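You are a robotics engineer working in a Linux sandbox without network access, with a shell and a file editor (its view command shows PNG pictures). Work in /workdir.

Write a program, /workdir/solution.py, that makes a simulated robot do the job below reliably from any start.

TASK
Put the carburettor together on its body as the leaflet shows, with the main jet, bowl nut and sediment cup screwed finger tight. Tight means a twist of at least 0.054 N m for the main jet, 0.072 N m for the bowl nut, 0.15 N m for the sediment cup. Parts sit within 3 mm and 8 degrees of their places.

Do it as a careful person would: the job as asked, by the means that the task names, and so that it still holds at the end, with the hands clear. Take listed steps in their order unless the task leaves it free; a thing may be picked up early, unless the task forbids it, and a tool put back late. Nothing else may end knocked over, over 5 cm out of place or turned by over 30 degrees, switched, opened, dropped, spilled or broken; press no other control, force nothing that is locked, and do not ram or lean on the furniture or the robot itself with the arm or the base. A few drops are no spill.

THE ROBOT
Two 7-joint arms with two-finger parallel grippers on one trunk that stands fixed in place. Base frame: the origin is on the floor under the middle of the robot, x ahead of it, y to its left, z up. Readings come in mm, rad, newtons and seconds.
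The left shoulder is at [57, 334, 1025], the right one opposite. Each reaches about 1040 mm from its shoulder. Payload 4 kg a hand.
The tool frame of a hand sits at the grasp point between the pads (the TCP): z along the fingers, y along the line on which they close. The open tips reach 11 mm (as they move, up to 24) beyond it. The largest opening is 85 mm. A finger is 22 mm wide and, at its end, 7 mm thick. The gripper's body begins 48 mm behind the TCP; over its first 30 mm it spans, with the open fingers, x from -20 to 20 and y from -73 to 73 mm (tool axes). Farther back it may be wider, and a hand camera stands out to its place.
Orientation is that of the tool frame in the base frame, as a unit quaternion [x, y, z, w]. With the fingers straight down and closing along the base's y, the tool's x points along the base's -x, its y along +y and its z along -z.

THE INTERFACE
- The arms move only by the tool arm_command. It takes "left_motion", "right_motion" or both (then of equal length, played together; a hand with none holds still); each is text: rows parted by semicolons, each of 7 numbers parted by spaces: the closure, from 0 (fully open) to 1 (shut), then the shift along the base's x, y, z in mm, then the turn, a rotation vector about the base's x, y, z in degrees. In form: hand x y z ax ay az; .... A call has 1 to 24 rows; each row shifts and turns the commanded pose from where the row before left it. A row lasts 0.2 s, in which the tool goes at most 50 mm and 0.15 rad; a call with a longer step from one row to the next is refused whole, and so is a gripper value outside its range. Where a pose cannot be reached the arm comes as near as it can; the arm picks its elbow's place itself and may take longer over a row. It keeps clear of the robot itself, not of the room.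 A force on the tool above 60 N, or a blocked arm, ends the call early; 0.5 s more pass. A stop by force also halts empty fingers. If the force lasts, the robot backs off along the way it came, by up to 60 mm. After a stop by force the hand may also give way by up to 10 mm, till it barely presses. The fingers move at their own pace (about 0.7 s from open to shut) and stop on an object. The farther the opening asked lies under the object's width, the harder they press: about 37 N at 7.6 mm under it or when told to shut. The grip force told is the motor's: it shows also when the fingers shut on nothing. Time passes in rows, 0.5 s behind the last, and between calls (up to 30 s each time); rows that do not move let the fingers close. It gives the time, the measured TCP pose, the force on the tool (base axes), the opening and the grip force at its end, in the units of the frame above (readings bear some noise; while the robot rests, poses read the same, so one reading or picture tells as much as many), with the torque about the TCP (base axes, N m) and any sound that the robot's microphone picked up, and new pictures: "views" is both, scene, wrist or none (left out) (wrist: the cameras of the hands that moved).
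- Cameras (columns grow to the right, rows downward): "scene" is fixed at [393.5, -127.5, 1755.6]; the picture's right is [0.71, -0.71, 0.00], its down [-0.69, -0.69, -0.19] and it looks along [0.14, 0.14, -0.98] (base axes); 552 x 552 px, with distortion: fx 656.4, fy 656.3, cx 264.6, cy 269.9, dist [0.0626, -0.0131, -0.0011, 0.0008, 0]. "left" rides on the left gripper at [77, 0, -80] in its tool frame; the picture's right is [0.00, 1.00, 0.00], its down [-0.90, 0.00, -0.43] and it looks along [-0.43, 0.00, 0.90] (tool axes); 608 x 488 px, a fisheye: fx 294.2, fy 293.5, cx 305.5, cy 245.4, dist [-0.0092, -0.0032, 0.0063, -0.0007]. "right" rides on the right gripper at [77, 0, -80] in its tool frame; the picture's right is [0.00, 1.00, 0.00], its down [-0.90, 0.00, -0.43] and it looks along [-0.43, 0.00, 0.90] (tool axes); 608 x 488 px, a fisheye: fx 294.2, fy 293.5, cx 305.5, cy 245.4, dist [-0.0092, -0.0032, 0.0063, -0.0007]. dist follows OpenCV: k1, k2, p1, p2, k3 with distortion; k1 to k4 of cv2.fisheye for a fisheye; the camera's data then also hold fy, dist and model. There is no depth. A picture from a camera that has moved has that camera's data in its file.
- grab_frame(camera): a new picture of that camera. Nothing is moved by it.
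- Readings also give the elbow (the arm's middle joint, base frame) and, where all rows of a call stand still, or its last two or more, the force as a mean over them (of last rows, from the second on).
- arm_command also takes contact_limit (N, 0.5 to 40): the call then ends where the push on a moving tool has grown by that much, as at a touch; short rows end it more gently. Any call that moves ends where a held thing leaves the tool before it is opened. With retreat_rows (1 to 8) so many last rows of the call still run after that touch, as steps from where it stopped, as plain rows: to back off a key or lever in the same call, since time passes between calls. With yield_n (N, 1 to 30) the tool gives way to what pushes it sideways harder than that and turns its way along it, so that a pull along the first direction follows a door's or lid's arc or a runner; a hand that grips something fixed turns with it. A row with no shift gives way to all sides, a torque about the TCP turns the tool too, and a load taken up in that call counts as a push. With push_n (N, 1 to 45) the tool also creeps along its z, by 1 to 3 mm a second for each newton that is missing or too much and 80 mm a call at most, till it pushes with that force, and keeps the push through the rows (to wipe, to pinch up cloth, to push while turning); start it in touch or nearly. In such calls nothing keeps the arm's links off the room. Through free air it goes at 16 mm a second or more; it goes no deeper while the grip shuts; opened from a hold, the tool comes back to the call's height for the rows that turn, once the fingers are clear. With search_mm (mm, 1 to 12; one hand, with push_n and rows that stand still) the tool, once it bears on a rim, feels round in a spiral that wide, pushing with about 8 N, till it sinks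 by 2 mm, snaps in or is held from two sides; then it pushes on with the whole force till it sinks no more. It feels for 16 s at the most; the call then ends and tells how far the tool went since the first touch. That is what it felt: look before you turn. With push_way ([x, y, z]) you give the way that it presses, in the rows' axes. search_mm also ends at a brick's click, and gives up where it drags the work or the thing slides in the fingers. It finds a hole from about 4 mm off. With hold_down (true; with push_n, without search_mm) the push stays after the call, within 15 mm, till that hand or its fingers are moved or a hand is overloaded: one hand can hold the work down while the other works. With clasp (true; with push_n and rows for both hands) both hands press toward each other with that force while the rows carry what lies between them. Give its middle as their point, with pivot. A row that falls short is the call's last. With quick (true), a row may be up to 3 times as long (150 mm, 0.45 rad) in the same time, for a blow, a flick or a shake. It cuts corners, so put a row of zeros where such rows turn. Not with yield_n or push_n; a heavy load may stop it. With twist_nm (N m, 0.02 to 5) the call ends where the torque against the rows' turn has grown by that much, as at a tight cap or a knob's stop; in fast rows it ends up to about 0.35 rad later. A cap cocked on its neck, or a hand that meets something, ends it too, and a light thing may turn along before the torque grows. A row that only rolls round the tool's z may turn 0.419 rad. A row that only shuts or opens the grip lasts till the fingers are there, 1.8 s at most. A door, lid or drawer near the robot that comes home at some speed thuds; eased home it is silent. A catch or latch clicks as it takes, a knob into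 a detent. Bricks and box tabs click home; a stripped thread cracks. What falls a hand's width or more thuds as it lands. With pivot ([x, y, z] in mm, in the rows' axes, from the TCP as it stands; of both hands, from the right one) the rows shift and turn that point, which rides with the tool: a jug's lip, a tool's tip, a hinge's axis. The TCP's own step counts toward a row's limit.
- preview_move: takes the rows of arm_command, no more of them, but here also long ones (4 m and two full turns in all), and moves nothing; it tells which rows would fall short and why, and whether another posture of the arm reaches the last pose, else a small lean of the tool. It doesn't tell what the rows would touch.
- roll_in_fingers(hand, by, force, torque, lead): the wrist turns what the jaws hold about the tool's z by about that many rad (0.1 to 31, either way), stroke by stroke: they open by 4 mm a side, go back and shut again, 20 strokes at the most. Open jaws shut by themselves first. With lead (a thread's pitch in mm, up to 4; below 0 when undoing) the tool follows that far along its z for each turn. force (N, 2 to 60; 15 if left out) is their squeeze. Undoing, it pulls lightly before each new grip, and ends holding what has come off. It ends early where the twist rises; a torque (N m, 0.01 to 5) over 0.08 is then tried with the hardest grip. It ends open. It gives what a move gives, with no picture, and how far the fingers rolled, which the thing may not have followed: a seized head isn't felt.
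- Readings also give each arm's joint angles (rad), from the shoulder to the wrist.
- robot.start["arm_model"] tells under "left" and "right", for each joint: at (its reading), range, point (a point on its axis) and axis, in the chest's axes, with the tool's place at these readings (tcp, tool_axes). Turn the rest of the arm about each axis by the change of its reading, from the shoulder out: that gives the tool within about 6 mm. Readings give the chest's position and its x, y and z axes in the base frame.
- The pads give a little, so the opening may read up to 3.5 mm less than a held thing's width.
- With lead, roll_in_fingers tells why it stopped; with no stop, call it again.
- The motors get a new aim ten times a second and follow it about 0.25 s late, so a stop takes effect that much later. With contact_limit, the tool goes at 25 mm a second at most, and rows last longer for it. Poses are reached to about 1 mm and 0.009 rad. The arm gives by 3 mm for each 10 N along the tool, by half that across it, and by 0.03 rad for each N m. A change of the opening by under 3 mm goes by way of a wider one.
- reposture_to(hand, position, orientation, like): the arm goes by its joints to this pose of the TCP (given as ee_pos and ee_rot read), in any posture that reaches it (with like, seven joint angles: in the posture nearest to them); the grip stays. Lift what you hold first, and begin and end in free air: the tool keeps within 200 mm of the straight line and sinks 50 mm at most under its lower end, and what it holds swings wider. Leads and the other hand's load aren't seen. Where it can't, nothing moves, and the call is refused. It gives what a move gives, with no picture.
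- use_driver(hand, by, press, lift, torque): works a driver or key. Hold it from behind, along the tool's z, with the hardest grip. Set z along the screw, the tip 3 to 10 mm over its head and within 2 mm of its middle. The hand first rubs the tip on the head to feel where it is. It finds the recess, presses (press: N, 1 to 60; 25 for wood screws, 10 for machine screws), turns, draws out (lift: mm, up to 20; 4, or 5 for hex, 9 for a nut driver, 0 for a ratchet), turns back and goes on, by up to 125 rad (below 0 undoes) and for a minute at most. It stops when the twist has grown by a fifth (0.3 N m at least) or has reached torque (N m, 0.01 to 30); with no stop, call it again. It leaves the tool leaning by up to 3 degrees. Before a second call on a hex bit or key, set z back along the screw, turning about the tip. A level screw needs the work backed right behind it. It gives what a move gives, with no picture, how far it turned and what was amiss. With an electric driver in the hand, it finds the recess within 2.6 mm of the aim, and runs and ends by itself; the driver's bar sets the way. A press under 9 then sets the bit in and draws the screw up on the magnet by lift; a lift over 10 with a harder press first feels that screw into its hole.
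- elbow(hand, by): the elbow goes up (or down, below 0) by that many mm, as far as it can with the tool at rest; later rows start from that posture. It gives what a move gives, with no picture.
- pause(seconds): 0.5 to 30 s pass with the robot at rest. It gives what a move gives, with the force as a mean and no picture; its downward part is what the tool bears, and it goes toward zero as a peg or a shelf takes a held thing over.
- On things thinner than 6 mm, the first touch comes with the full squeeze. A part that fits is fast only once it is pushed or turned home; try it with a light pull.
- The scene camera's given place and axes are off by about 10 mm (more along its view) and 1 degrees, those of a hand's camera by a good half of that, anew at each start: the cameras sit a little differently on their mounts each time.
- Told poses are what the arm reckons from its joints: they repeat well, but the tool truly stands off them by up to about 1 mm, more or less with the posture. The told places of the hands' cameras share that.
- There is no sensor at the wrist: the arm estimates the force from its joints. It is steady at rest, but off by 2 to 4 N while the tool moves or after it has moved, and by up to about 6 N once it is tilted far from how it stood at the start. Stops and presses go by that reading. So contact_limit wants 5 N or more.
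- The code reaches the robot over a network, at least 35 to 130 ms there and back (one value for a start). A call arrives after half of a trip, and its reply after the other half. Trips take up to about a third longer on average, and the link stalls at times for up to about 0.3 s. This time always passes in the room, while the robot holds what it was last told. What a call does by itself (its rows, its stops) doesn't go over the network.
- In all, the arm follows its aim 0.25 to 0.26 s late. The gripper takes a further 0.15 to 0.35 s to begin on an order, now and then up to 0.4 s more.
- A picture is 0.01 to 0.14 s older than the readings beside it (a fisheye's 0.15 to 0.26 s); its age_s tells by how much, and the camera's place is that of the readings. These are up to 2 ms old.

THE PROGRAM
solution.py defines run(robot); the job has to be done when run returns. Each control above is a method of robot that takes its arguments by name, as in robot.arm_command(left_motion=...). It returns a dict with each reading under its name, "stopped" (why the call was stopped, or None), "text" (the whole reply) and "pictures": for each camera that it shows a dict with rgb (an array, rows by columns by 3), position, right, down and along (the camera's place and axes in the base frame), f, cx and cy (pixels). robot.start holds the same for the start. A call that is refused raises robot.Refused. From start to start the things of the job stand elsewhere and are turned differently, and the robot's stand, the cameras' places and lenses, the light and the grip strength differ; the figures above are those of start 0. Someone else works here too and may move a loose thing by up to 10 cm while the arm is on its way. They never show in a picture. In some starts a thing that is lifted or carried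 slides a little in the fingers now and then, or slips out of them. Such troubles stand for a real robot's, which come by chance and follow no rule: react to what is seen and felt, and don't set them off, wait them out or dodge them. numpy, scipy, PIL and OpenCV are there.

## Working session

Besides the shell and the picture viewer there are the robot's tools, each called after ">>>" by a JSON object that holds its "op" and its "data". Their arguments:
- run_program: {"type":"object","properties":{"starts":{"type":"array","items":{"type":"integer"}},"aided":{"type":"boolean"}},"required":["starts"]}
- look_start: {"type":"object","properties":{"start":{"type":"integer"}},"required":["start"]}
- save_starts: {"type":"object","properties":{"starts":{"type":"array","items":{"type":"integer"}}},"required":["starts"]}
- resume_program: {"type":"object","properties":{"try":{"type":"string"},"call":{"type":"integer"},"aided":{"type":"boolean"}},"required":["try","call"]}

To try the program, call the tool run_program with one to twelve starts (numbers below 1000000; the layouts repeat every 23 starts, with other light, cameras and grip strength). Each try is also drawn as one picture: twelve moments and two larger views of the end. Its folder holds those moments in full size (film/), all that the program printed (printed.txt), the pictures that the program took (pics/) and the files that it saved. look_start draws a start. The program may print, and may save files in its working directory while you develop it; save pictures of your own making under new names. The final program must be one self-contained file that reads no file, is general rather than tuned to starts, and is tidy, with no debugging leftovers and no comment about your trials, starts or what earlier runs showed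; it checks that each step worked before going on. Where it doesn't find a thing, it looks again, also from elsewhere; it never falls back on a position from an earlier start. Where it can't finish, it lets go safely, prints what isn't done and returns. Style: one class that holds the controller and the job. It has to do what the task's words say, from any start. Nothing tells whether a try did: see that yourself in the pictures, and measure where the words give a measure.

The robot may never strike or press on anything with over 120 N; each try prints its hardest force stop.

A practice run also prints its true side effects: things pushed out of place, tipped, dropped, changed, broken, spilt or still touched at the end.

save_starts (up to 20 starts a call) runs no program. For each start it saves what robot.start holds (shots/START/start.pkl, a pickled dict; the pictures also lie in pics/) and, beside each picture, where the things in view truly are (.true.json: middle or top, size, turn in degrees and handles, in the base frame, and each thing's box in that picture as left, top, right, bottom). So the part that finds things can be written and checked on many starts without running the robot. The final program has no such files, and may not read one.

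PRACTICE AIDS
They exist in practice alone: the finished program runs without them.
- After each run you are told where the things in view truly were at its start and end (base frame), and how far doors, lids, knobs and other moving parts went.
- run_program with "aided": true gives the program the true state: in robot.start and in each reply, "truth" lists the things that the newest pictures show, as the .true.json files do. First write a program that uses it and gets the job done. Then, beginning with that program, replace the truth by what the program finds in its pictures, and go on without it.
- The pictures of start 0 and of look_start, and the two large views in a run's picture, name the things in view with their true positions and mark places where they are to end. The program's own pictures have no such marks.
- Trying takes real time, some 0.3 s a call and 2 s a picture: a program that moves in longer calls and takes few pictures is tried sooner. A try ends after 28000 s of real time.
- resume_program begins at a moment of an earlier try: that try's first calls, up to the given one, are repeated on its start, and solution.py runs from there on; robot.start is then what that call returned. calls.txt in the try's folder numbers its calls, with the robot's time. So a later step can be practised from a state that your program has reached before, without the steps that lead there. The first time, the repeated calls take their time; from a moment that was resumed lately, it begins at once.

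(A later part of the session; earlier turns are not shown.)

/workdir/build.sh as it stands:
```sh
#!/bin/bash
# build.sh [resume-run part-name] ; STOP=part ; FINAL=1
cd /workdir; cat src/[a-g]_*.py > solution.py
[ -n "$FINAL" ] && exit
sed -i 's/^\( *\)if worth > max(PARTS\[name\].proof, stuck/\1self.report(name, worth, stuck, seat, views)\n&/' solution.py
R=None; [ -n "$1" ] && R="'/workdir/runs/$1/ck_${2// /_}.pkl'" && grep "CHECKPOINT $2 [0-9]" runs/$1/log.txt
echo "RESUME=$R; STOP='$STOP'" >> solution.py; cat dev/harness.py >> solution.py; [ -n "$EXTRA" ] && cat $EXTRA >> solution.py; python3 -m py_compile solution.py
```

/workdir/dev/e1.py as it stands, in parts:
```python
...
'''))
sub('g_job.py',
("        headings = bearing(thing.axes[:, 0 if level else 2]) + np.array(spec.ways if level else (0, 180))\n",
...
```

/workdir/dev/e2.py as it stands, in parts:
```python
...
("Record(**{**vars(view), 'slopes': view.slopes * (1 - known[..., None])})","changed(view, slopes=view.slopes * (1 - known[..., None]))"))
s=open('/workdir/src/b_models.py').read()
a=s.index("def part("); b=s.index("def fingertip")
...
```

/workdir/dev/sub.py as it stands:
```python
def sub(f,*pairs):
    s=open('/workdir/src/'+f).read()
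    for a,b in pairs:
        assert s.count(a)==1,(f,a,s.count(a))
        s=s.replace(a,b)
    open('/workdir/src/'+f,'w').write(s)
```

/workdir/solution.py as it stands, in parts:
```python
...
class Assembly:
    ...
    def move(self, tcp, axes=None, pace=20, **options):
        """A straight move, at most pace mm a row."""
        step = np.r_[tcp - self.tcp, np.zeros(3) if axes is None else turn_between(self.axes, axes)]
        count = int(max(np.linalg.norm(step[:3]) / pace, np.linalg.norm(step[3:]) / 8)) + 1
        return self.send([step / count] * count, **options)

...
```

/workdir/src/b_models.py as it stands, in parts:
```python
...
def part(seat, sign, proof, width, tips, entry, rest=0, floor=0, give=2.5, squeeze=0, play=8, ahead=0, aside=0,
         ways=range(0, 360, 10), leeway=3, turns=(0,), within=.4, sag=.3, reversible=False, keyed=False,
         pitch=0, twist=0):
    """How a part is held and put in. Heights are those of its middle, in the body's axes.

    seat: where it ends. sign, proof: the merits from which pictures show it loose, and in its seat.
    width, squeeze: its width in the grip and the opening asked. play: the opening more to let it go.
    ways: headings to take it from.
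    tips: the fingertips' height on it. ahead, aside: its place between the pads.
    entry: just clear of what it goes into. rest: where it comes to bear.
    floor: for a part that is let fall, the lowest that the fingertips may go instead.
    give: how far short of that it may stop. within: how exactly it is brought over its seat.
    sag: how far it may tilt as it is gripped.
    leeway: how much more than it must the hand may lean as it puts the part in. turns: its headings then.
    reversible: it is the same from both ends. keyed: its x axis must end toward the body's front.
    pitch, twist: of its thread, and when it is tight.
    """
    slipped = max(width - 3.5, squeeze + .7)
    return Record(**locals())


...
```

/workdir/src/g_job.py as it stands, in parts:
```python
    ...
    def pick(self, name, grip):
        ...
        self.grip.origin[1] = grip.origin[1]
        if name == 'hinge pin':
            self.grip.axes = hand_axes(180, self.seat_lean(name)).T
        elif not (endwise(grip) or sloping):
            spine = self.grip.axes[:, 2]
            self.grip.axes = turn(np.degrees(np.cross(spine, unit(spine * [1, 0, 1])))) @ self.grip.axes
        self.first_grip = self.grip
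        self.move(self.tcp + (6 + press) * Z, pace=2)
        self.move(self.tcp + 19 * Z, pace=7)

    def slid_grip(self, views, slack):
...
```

```bash
cd /workdir && cp old/final_2.py solution.py; grep -A14 -m1 "> pick" runs/071_start2006/log.txt | cut -c1-200; echo; grep -A22 -m1 "> pick" runs/072_start1018/log.txt | cut -c1-260 | tail -16
```

```text
> pick bowl seal
   #17 648 arm_c 3  [ 740.3 -222.6  804.3] [54.3  0. ] F [2.4 0.4 0.1] Tz 0.02 g 60.5 0.0 
   #18 650 arm_c 1  [ 740.3 -222.9  804.8] [54.3  0.1] F [1.8 0.6 0.3] Tz 0.03 g 15.6 0.0 
   #19 651 arm_c 1  [ 741.  -224.2  792.4] [53.7  0.1] F [1.2 1.  1.9] Tz 0.07 g 15.6 0.0 
   #20 652 pause 1  [ 740.7 -224.   792.2] [53.7  0.1] F [1.4 1.3 1.7] Tz 0.11 g 15.6 0.1 
   #22 654 arm_c 9 cl [ 740.3 -223.4  776. ] [54.8  0.1] F [1.9 0.3 2.2] Tz 0.15 g 15.6 0.1 
   #23 655 arm_c 1  [ 741.1 -223.4  776.1] [54.8  0.1] F [1.7 0.6 1.7] Tz 0.15 g 15.6 0.1 
   #24 657 arm_c 3 cl [ 741.6 -223.5  774. ] [54.8  0.1] F [ 0.1 -0.1  5.1] Tz 0.08 g 15.6 0.0 
   #25 658 arm_c 2  [ 742.7 -224.   773.6] [54.8  0. ] F [ 0.2 -0.9  8.3] Tz 0.08 g 16.0 0.1 
   #26 659 arm_c 1  [ 743.  -222.9  773.9] [54.8  0.3] F [2.7 0.8 6.7] Tz 0.15 g 3.5 19.7 
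   #27 660 pause 1  [ 743.  -222.9  773.9] [54.6  0.2] F [2.7 0.6 6.7] Tz 0.11 g 3.5 20.4 
bowl seal: the fingers missed it
> recover
   #28 662 arm_c 1  [ 742.7 -222.8  774.1] [54.7  0.1] F [1.6 0.7 0.4] Tz 0.09 g 8.2 0.1 
   #29 663 arm_c 5  [ 741.8 -223.3  798. ] [54.7 -0.2] F [ 1.   1.1 -1. ] Tz 0.15 g 8.2 0.1 

   #25 698 pause 1  [ 386.2 -151.9  823.7] [-13.3  20. ] F [0.6 0.1 2.7] Tz -0.26 g 59.2 6.6 
   #26 699 arm_c 4  [ 385.9 -152.1  826.6] [-13.3  19.8] F [-1.5 -0.8 -8. ] Tz -0.25 g 59.2 7.1 
   #27 700 arm_c 3  [ 386.4 -151.3  848.2] [-13.3  20.1] F [-0.8 -1.4  1.5] Tz -0.21 g 58.0 4.3 
   #28 701 pause 1  [ 386.4 -151.3  848.2] [-13.3  20. ] F [-0.5 -1.3  2. ] Tz -0.24 g 58.8 6.4 
= see_grip [-0.58 -0.08 16.89] [-23.8   1. ] merit 0.66 bowl seal at [ 391.53 -152.39  832.14] tilt 45
> set_down
= choose_grasp bowl seal cost 20 direct True (array([ -0.  , -26.95,  23.91]), array([-86.,  -0.]))
   #30 704 arm_c 18  [ 378.9 -151.   854.4] [-13.1  18.5] F [ 0.6 -0.7  1.8] Tz -0.2 g 55.2 0.2 stopped in row 3 (right hand): the held thing left the tool; the commanded pose is now the measured one
bowl seal: it slipped out of the fingers
> recover
   #31 705 arm_c 1  [ 379.2 -150.2  854.2] [-13.1  18.8] F [ 1.5 -1.4  3.4] Tz -0.09 g 59.2 0.1 
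   #32 707 arm_c 5  [ 369.5 -148.2  883. ] [-13.1  18.9] F [ 0.5 -1.9  1.7] Tz -0.1 g 59.2 0.0 
> locate bowl seal
   #33 708 arm_c 1  [ 369.6 -148.1  883. ] [-13.1  18.9] F [ 0.9 -1.3  1.8] Tz -0.1 g 60.0 0.0 
   #34 712 arm_c 10  [ 349.7 -142.1  810.1] [-16.3  29.7] F [-0.6 -2.2  4.9] Tz -0.04 g 60.0 0.0 
   #35 716 elbow 1  [ 350.  -142.6  810.1] [-16.2  30. ] F [-1.3 -0.1  2.1] Tz -0.23 g 60.0 0.0 
```

```bash
cd /workdir && echo "small gaps, bowl seal phase (gap force count):"; for f in runs/064_*/log.txt runs/046_*/log.txt runs/04[0-5]_*/log.txt runs/05*/log.txt; do awk '/CHECKPOINT bowl seal/{p=1} /CHECKPOINT float bowl/{p=0} p' $f 2>/dev/null; done | grep -oE " g [2-5]\.[0-9] [0-9.]+" | awk '{printf "%s %d\n",$2,int($3/4)*4}' | sort | uniq -c | awk '{printf "%s/%sN x%s; ",$2,$3,$1}'; echo; grep -B3 "missed it" runs/071_start2006/log.txt | grep -oE " g [0-9.]+ [0-9.]+"; grep -h -B3 "bowl seal: it slipped\|bowl seal: the fingers missed" runs/0[3-6]*/log.txt | cut -c1-220 | tail -24
```

```text
small gaps, bowl seal phase (gap force count):
2.0/0N x1; 2.4/0N x1; 3.9/0N x4; 4.0/0N x5; 4.3/20N x26; 4.3/24N x5; 4.3/28N x22; 4.3/36N x10; 4.4/16N x4; 4.4/20N x26; 4.4/28N x36; 4.4/32N x35; 4.4/36N x14; 4.4/4N x8; 4.5/16N x1; 4.5/20N x13; 4.5/24N x6; 4.5/36N x9; 4.5/40N x1; 4.5/8N x23; 4.7/20N x5; 4.7/24N x10; 4.8/16N x4; 4.8/20N x21; 4.8/24N x5; 4.8/28N x4; 4.8/32N x6; 4.8/36N x30; 4.8/4N x3; 4.8/8N x55; 5.0/36N x10; 
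 g 16.0 0.1
 g 3.5 19.7
 g 3.5 20.4
 g 15.6 0.1
 g 3.5 19.8
 g 3.5 19.3
 g 15.6 0.2
 g 3.5 20.0
 g 3.5 19.4
 g 15.2 0.1
 g 3.1 18.8
 g 2.7 19.7
 g 15.2 0.1
 g 2.3 18.0
 g 2.3 17.5
   #371 754 arm_c 1  [ 316.5 -391.6  782.5] [ 0.9 -0.1] F [-0.4 -0.8  0.8] Tz -0.01 g 4.7 9.4 
   #372 755 pause 1  [ 316.6 -391.6  782.6] [ 0.8 -0.1] F [-0.8 -0.7  1. ] Tz -0.01 g 4.7 9.2 
   #373 756 arm_c 4  [ 316.2 -392.1  785. ] [ 0.9 -0.1] F [-0.3  0.3  0.3] Tz 0.0 g 2.2 0.0 stopped in row 4 (right hand): the held thing left the tool; the commanded pose is now the measured one
bowl seal: it slipped out of the fingers
--
   #389 790 arm_c 3 cl [ 325.4 -391.9  782.3] [19.3 -0. ] F [-1.8 -1.2  0.4] Tz -0.02 g 15.1 0.1 stopped in row 3 (right hand): the force on the tool changed by as much as was asked; the commanded pose now lies on the ro
   #390 792 arm_c 1  [ 324.5 -392.4  782.2] [18.9 -0. ] F [-1.8 -0.8  0.2] Tz -0.08 g 4.7 27.2 
   #391 793 pause 1  [ 324.5 -392.3  782.2] [18.8 -0. ] F [-1.8 -1.   0.1] Tz -0.08 g 2.2 0.0 
bowl seal: the fingers missed it
--
   #366 682 arm_c 2  [ 725.3 -209.3  782.1] [3.8 0.2] F [-2.9 -0.6  6.4] Tz 0.07 g 15.7 0.0 
   #367 683 arm_c 1  [ 726.3 -208.7  784.9] [3.8 0.6] F [-1.3 -0.3  6.8] Tz -0.03 g 0.0 14.5 
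   #368 684 pause 1  [ 726.5 -208.6  784.1] [3.8 0.5] F [-2.3 -0.9 11.2] Tz 0.03 g 0.0 6.5 
bowl seal: the fingers missed it
--
= see_grip [ 0.35 27.06 18.14] [ 1.5 -0.3] merit 0.58 bowl seal at [ 732.95 -253.17  786.21] tilt 1
> insert bowl seal
   #317 586 arm_c 16  [690.  -66.8 892.7] [19.7  1. ] F [-0.8  0.3 -1.9] Tz -0.16 g 2.0 0.1 stopped in row 13 (right hand): the held thing left the tool; the commanded pose is now the measured one
bowl seal: it slipped out of the fingers
--
   #381 751 arm_c 1  [ 647.5 -124.7  764.9] [20.   0.4] F [-1.1  1.2  4.7] Tz -0.02 g 4.4 16.4 
   #382 752 pause 1  [ 647.6 -124.7  764.9] [20.   0.4] F [-1.1  1.4  4.6] Tz -0.01 g 4.4 16.5 
   #383 754 arm_c 5  [ 646.9 -125.4  768.9] [20.   0.2] F [ 0.5 -1.  -1.1] Tz 0.01 g 2.4 0.1 stopped in row 5 (right hand): the held thing left the tool; the commanded pose is now the measured one
bowl seal: it slipped out of the fingers
```

```bash
cd /workdir/dev && cat > e.py <<'E'
from sub import sub
sub('b_models.py',('squeeze + .7)','squeeze + .2)'))
sub('g_job.py',('''        self.move(self.tcp + 19 * Z, pace=7)
''','''        hooked = name == 'bowl seal' and thing.origin[2] > self.table + 45
        self.move(self.tcp + (19 + 45 * hooked) * Z, pace=7)
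'''))
E
python e.py; cd ..; FINAL=1 ./build.sh; awk 'length>120{print FILENAME": "FNR}' solution.py; python -m py_compile solution.py; diff old/final_2.py solution.py; cp solution.py old/final_3.py
```

```text
292c292
<     slipped = max(width - 3.5, squeeze + .7)
---
>     slipped = max(width - 3.5, squeeze + .2)
1049a1050,1051
>         if name == 'bowl seal' and name in self.handled and np.hypot(*in_thing(self.things['body'], point)[:2]) < 45:
>             fits.append(self.fit_hooked(views))
1072a1075,1082
>     def fit_hooked(self, views):
>         """The merit of the best fit of the bowl seal as hanging aslant from the main jet, and that fit."""
>         name, body = 'bowl seal', self.things['body']
>         starts = [placed(SHAPES[name], in_world(body, turn(way * Z) @ [aside, 0, height]),
>                          body.axes @ turn(way * Z) @ turn(fall * Y))
>                   for way in range(0, 360, 15) for aside, height, fall in ((16, 80, 25), (14, 72, 42), (12, 68, 52))]
>         return search(starts, views, self.others(name), 5, 6)
> 
1207a1218
>         fall = .5 + .08 * width + 12 * (grip.shape is SHAPES['bowl seal'])
1211c1222
<             if self.over_table(*holding(grip, foot.origin, foot.axes), width) > -.5 - .08 * width:
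---
>             if self.over_table(*holding(grip, foot.origin, foot.axes), width) > -fall:
1223c1234
<                  ways=spec.ways if level else (0, 180), width=spec.width):
---
>                  ways=spec.ways if level or spec.aside else (0, 180), width=spec.width, aside=spec.aside):
1232a1244,1247
>         if name == 'bowl seal' and not level:
>             # Where no finger fits inside it, it is taken across the diameter that is level.
>             holds += [hold(30 - deeper, 0, 0, deeper, leans=range(-20, 21, 5), ways=(0, 180), width=59, aside=0)
>                       for deeper in (3, 6)]
1246c1261,1262
<             for way, skew in product(each.ways, (0,) if level and name != 'hinge pin' else (0, -10, 10)):
---
>             skews = (0,) if spec.aside or level and name != 'hinge pin' else (0, -10, 10)
>             for way, skew in product(each.ways, skews):
1252c1268
<                             for lean in each.leans for side in {spec.aside, -spec.aside}]
---
>                             for lean in each.leans for side in {each.aside, -each.aside}]
1270c1286,1290
<             tcp = in_world(thing, hold.tips * Z) - axes @ [hold.ahead, side, fingertip(width) - hold.deeper]
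---
>             # A ring that is taken by its wall may slope toward it.
>             to_wall = side * unit(np.cross(thing.axes[:, 2], axes[:, 0])) if side else np.zeros(3)
>             to_wall *= -np.sign(side * to_wall @ axes[:, 1])
>             slope = abs(to_wall[2]) / (abs(side) or 1)
>             tcp = in_world(thing, hold.tips * Z) + to_wall - axes @ [hold.ahead, 0, fingertip(width) - hold.deeper]
1276c1296
<             spine = in_world(grip, waist)
---
>             spine = in_world(grip, waist) + to_wall @ axes
1279c1299
<             if (self.over_table(tcp, axes, width) < .35 or overlap < min(3.5, len(waist) / 12)
---
>             if (self.over_table(tcp, axes, width) < .35 or overlap < min(3.5, len(waist) / 12) or slope > .45
1283c1303,1304
<             direct = hold.usual and (name == 'hinge pin' or self.fits_seat(name, grip, most_lean))
---
>             cost += 40 * slope * (slope > .09)
>             direct = hold.usual and slope < .09 and (name == 'hinge pin' or self.fits_seat(name, grip, most_lean))
1315,1316c1336,1338
<         press = 0
<         if thing.origin[2] < self.table + 4 or name in HOLDERS and grip.origin[2] > fingertip(grip.width) - 1:
---
>         press, sloping = 0, abs(grip.origin[1]) > 10 and 5 < tilt(thing) < 175
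>         shallow = name in HOLDERS and grip.origin[2] > fingertip(grip.width) - 1
>         if sloping or shallow or thing.origin[2] < self.table + 4:
1323c1345
<         self.open_to(grip.width - 4 if endwise(grip) else spec.squeeze)
---
>         self.open_to(grip.width - 4 if endwise(grip) or grip.width > spec.width else spec.squeeze)
1332c1354
<         elif not endwise(grip):
---
>         elif not (endwise(grip) or sloping):
1337c1359,1360
<         self.move(self.tcp + 19 * Z, pace=7)
---
>         hooked = name == 'bowl seal' and thing.origin[2] > self.table + 45
>         self.move(self.tcp + (19 + 45 * hooked) * Z, pace=7)
```

>>> {"op": "run_program", "data": {"starts": [2001,2007,2019,2023]}}

```text
start 2001: the program ran to its end; ended at 1367 s after 660 calls; force stops 0; side effects: none; picture: runs/073_start2001/film.png
truly, at the start (base frame, mm): emulsion tube middle [422.0, 52.0, 750.0], turned -122.0 degrees; float needle middle [626.0, 99.0, 750.0], turned 8.0 degrees; float middle [588.0, 326.0, 748.0], turned 97.0 degrees; hinge pin middle [555.0, -14.0, 755.0], turned -43.0 degrees; bowl seal middle [727.0, -135.0, 759.0], turned -6.0 degrees; float bowl middle [642.0, -67.0, 755.0], turned 49.0 degrees; fibre washer middle [470.0, 152.0, 761.0], turned -45.0 degrees; fuel strainer middle [609.0, 23.0, 746.0], turned -42.0 degrees; cup seal middle [527.0, 96.0, 761.0], turned -45.0 degrees; main jet middle [554.0, -69.0, 754.0], turned -46.0 degrees; bowl nut middle [537.0, 186.0, 745.0], turned 21.0 degrees; sediment cup middle [846.0, -128.0, 756.0], turned 52.0 degrees; jet board middle [466.0, 119.0, 750.0], turned -45.0 degrees; notched rest middle [555.0, -14.0, 747.0], turned -43.0 degrees; carburettor leaflet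 middle [826.0, 163.0, 873.0], turned -44.0 degrees
truly, at the end (base frame, mm): emulsion tube middle [679.0, 35.0, 804.0], turned -122.0 degrees; float middle [680.0, 35.0, 814.0], turned -48.0 degrees; bowl seal middle [679.0, 35.0, 801.0], turned 54.0 degrees; float bowl middle [679.0, 35.0, 817.0], turned 72.0 degrees; fibre washer middle [679.0, 35.0, 833.0], turned -49.0 degrees; fuel strainer middle [727.0, -12.0, 811.0], turned 125.0 degrees; cup seal middle [727.0, -13.0, 801.0], turned -47.0 degrees; main jet middle [679.0, 35.0, 829.0], turned -45.0 degrees; bowl nut middle [679.0, 35.0, 840.0], turned -134.0 degrees; sediment cup middle [727.0, -13.0, 819.0], turned 156.0 degrees; seal board middle [727.0, -135.0, 749.0], turned -6.0 degrees; carburettor leaflet middle [826.0, 163.0, 873.0], turned -44.0 degrees; notched rest middle [555.0, -14.0, 747.0], turned -43.0 degrees; jet board middle [466.0, 119.0, 750.0], turned -45.0 degrees
The carburettor is together.

start 2007: the program ran to its end; ended at 1364 s after 649 calls; force stops 0; side effects: none; picture: runs/073_start2007/film.png
truly, at the start (base frame, mm): float needle middle [323.0, -28.0, 750.0], turned 111.0 degrees; float middle [539.0, 125.0, 748.0], turned -71.0 degrees; hinge pin middle [272.0, -43.0, 755.0], turned -97.0 degrees; bowl seal middle [310.0, -364.0, 759.0], turned -76.0 degrees; float bowl middle [310.0, -504.0, 755.0], turned -171.0 degrees; fibre washer middle [401.0, 99.0, 761.0], turned -98.0 degrees; fuel strainer middle [239.0, 59.0, 751.0], turned 120.0 degrees; cup seal middle [390.0, 20.0, 761.0], turned -98.0 degrees; main jet middle [312.0, -243.0, 754.0], turned -101.0 degrees; bowl nut middle [254.0, -136.0, 745.0], turned 159.0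 degrees; sediment cup middle [308.0, -154.0, 756.0], turned -167.0 degrees; carburettor leaflet middle [585.0, -203.0, 873.0], turned -87.0 degrees; jet board middle [372.0, 83.0, 750.0], turned -98.0 degrees; seal board middle [310.0, -364.0, 749.0], turned -76.0 degrees; notched rest middle [271.0, -43.0, 747.0], turned -97.0 degrees
truly, at the end (base frame, mm): float middle [405.0, -154.0, 814.0], turned -89.0 degrees; hinge pin middle [385.0, -155.0, 819.0], turned -90.0 degrees; bowl seal middle [405.0, -155.0, 801.0], turned 179.0 degrees; float bowl middle [405.0, -155.0, 817.0], turned -141.0 degrees; fibre washer middle [406.0, -155.0, 833.0], turned -95.0 degrees; fuel strainer middle [405.0, -223.0, 811.0], turned 51.0 degrees; cup seal middle [405.0, -223.0, 801.0], turned -106.0 degrees; main jet middle [405.0, -155.0, 829.0], turned -150.0 degrees; bowl nut middle [405.0, -155.0, 840.0], turned -80.0 degrees; sediment cup middle [405.0, -223.0, 819.0], turned 133.0 degrees; carburettor leaflet middle [585.0, -203.0, 873.0], turned -87.0 degrees; seal board middle [310.0, -364.0, 749.0], turned -77.0 degrees; notched rest middle [271.0, -43.0, 747.0], turned -97.0 degrees; jet board middle [372.0, 83.0, 750.0], turned -98.0 degrees; door lever middle [616.0, 511.0, 1021.0], turned to -0.0 degrees (shut 0.0, open 40.0)
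truly, parts that move: door lever turns from 0 (shut) to 40 (open) degrees: -0 at the start, -0 to -0 on the way, -0 at the end
float: it slipped out of the fingers
bowl seal: the fingers met something
The carburettor is together.

start 2019: the program ran to its end; ended at 1363 s after 625 calls; force stops 0; side effects: none; picture: runs/073_start2019/film.png
truly, at the start (base frame, mm): emulsion tube middle [425.0, -86.0, 750.0], turned 176.0 degrees; float needle middle [362.0, -418.0, 750.0], turned -148.0 degrees; float middle [371.0, -473.0, 748.0], turned 20.0 degrees; hinge pin middle [386.0, -357.0, 755.0], turned -82.0 degrees; bowl seal middle [386.0, -603.0, 759.0], turned -59.0 degrees; float bowl middle [530.0, -653.0, 755.0], turned -161.0 degrees; fibre washer middle [490.0, -183.0, 761.0], turned -86.0 degrees; fuel strainer middle [364.0, -168.0, 751.0], turned 28.0 degrees; cup seal middle [496.0, -262.0, 761.0], turned -86.0 degrees; main jet middle [476.0, -74.0, 754.0], turned 4.0 degrees; bowl nut middle [336.0, -263.0, 745.0], turned -138.0 degrees; sediment cup middle [556.0, -745.0, 756.0], turned 43.0 degrees; jet board middle [465.0, -205.0, 750.0], turned -86.0 degrees; seal board middle [386.0, -603.0, 749.0], turned -59.0 degrees; carburettor leaflet middle [690.0, -409.0, 873.0], turned -90.0 degrees; notched rest middle [385.0, -357.0, 747.0], turned -82.0 degrees
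truly, at the end (base frame, mm): emulsion tube middle [505.0, -405.0, 804.0], turned 145.0 degrees; float needle middle [490.0, -405.0, 804.0], turned -125.0 degrees; float middle [505.0, -405.0, 814.0], turned -90.0 degrees; hinge pin middle [485.0, -405.0, 819.0], turned -89.0 degrees; bowl seal middle [505.0, -405.0, 801.0], turned -10.0 degrees; float bowl middle [505.0, -404.0, 817.0], turned -131.0 degrees; fibre washer middle [505.0, -404.0, 833.0], turned -92.0 degrees; fuel strainer middle [505.0, -472.0, 811.0], turned -5.0 degrees; cup seal middle [505.0, -473.0, 801.0], turned -91.0 degrees; main jet middle [505.0, -405.0, 829.0], turned -30.0 degrees; bowl nut middle [505.0, -405.0, 840.0], turned 88.0 degrees; sediment cup middle [505.0, -473.0, 819.0], turned 64.0 degrees; carburettor leaflet middle [690.0, -409.0, 873.0], turned -90.0 degrees; notched rest middle [385.0, -357.0, 747.0], turned -82.0 degrees; seal board middle [386.0, -603.0, 749.0], turned -59.0 degrees; jet board middle [465.0, -205.0, 750.0], turned -86.0 degrees
truly, parts that move: door lever turns from 0 (shut) to 40 (open) degrees: -0 at the start, -0 to -0 on the way, -0 at the end
The carburettor is together.

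start 2023: the program ran to its end; ended at 1436 s after 680 calls; force stops 0; side effects: none; picture: runs/073_start2023/film.png
truly, at the start (base frame, mm): emulsion tube middle [395.0, 71.0, 750.0], turned 154.0 degrees; float needle middle [600.0, 18.0, 750.0], turned -93.0 degrees; float middle [804.0, -160.0, 748.0], turned -25.0 degrees; hinge pin middle [561.0, -47.0, 755.0], turned -45.0 degrees; bowl seal middle [658.0, -195.0, 759.0], turned -43.0 degrees; float bowl middle [849.0, -334.0, 755.0], turned -62.0 degrees; fibre washer middle [515.0, 114.0, 761.0], turned -45.0 degrees; fuel strainer middle [567.0, -99.0, 751.0], turned 68.0 degrees; cup seal middle [572.0, 57.0, 761.0], turned -45.0 degrees; main jet middle [528.0, -115.0, 754.0], turned 135.0 degrees; bowl nut middle [507.0, 280.0, 745.0], turned 175.0 degrees; sediment cup middle [781.0, -229.0, 756.0], turned 138.0 degrees; jet board middle [511.0, 82.0, 750.0], turned -45.0 degrees; carburettor leaflet middle [737.0, 168.0, 873.0], turned -43.0 degrees; notched rest middle [560.0, -47.0, 747.0], turned -45.0 degrees; seal board middle [658.0, -195.0, 749.0], turned -43.0 degrees
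truly, at the end (base frame, mm): emulsion tube middle [679.0, -35.0, 804.0], turned 147.0 degrees; float middle [679.0, -36.0, 814.0], turned -46.0 degrees; hinge pin middle [665.0, -49.0, 819.0], turned -44.0 degrees; bowl seal middle [679.0, -36.0, 801.0], turned 34.0 degrees; float bowl middle [679.0, -35.0, 817.0], turned -104.0 degrees; fibre washer middle [679.0, -35.0, 833.0], turned -47.0 degrees; fuel strainer middle [727.0, -83.0, 811.0], turned 94.0 degrees; cup seal middle [727.0, -83.0, 801.0], turned -34.0 degrees; main jet middle [679.0, -35.0, 829.0], turned 134.0 degrees; bowl nut middle [679.0, -35.0, 840.0], turned -130.0 degrees; sediment cup middle [727.0, -83.0, 819.0], turned 161.0 degrees; seal board middle [657.0, -195.0, 749.0], turned -43.0 degrees; notched rest middle [560.0, -47.0, 747.0], turned -45.0 degrees; carburettor leaflet middle [737.0, 168.0, 873.0], turned -43.0 degrees; jet board middle [511.0, 82.0, 750.0], turned -45.0 degrees
float needle: it has slid in the fingers
The carburettor is together.
```

```bash
cd /workdir && md5sum solution.py old/final_3.py runs/073_start2023/solution.py && grep -n -E "open\(|pickle|truth|/workdir|import " solution.py; grep -n "print(" solution.py
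```

```text
8ec7e50950b6db5bc2d5fe976a0fdfbb  solution.py
8ec7e50950b6db5bc2d5fe976a0fdfbb  old/final_3.py
8ec7e50950b6db5bc2d5fe976a0fdfbb  runs/073_start2023/solution.py
7:from itertools import product
8:from types import SimpleNamespace as Record
10:import cv2
11:import numpy as np
12:from scipy.spatial import KDTree
13:from scipy.spatial.distance import cdist
14:from scipy.spatial.transform import Rotation
1660:                print(f'While making room: {mishap}')
1674:                print(f'{what}: {mishap}')
1677:                print(f'{what}: {loss}')
1688:        print('Not put in: ' + ', '.join(left) if left else 'The carburettor is together.')
```

View /workdir/runs/073_start2007/film.png

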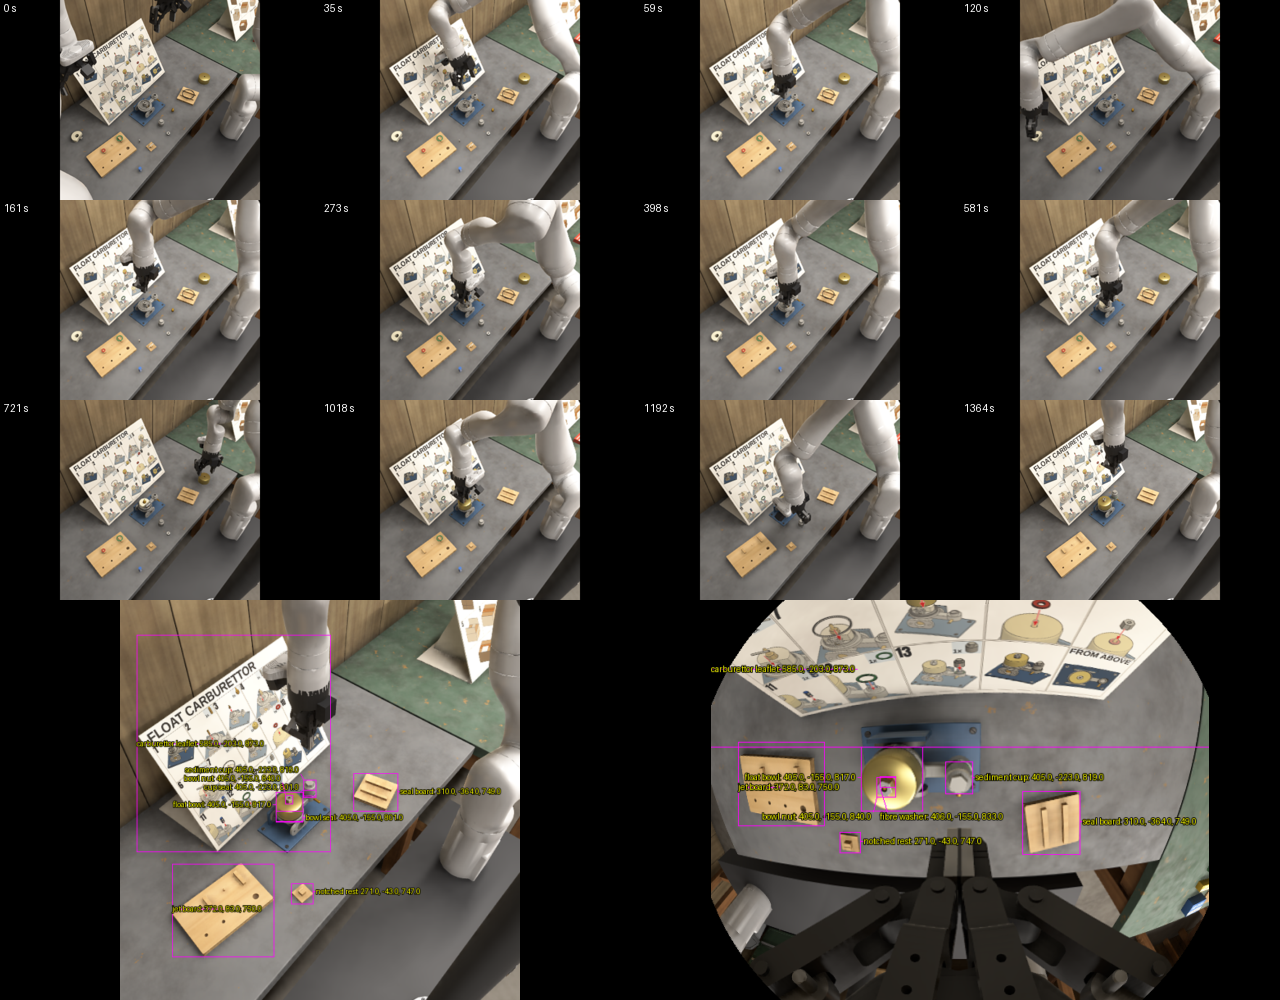

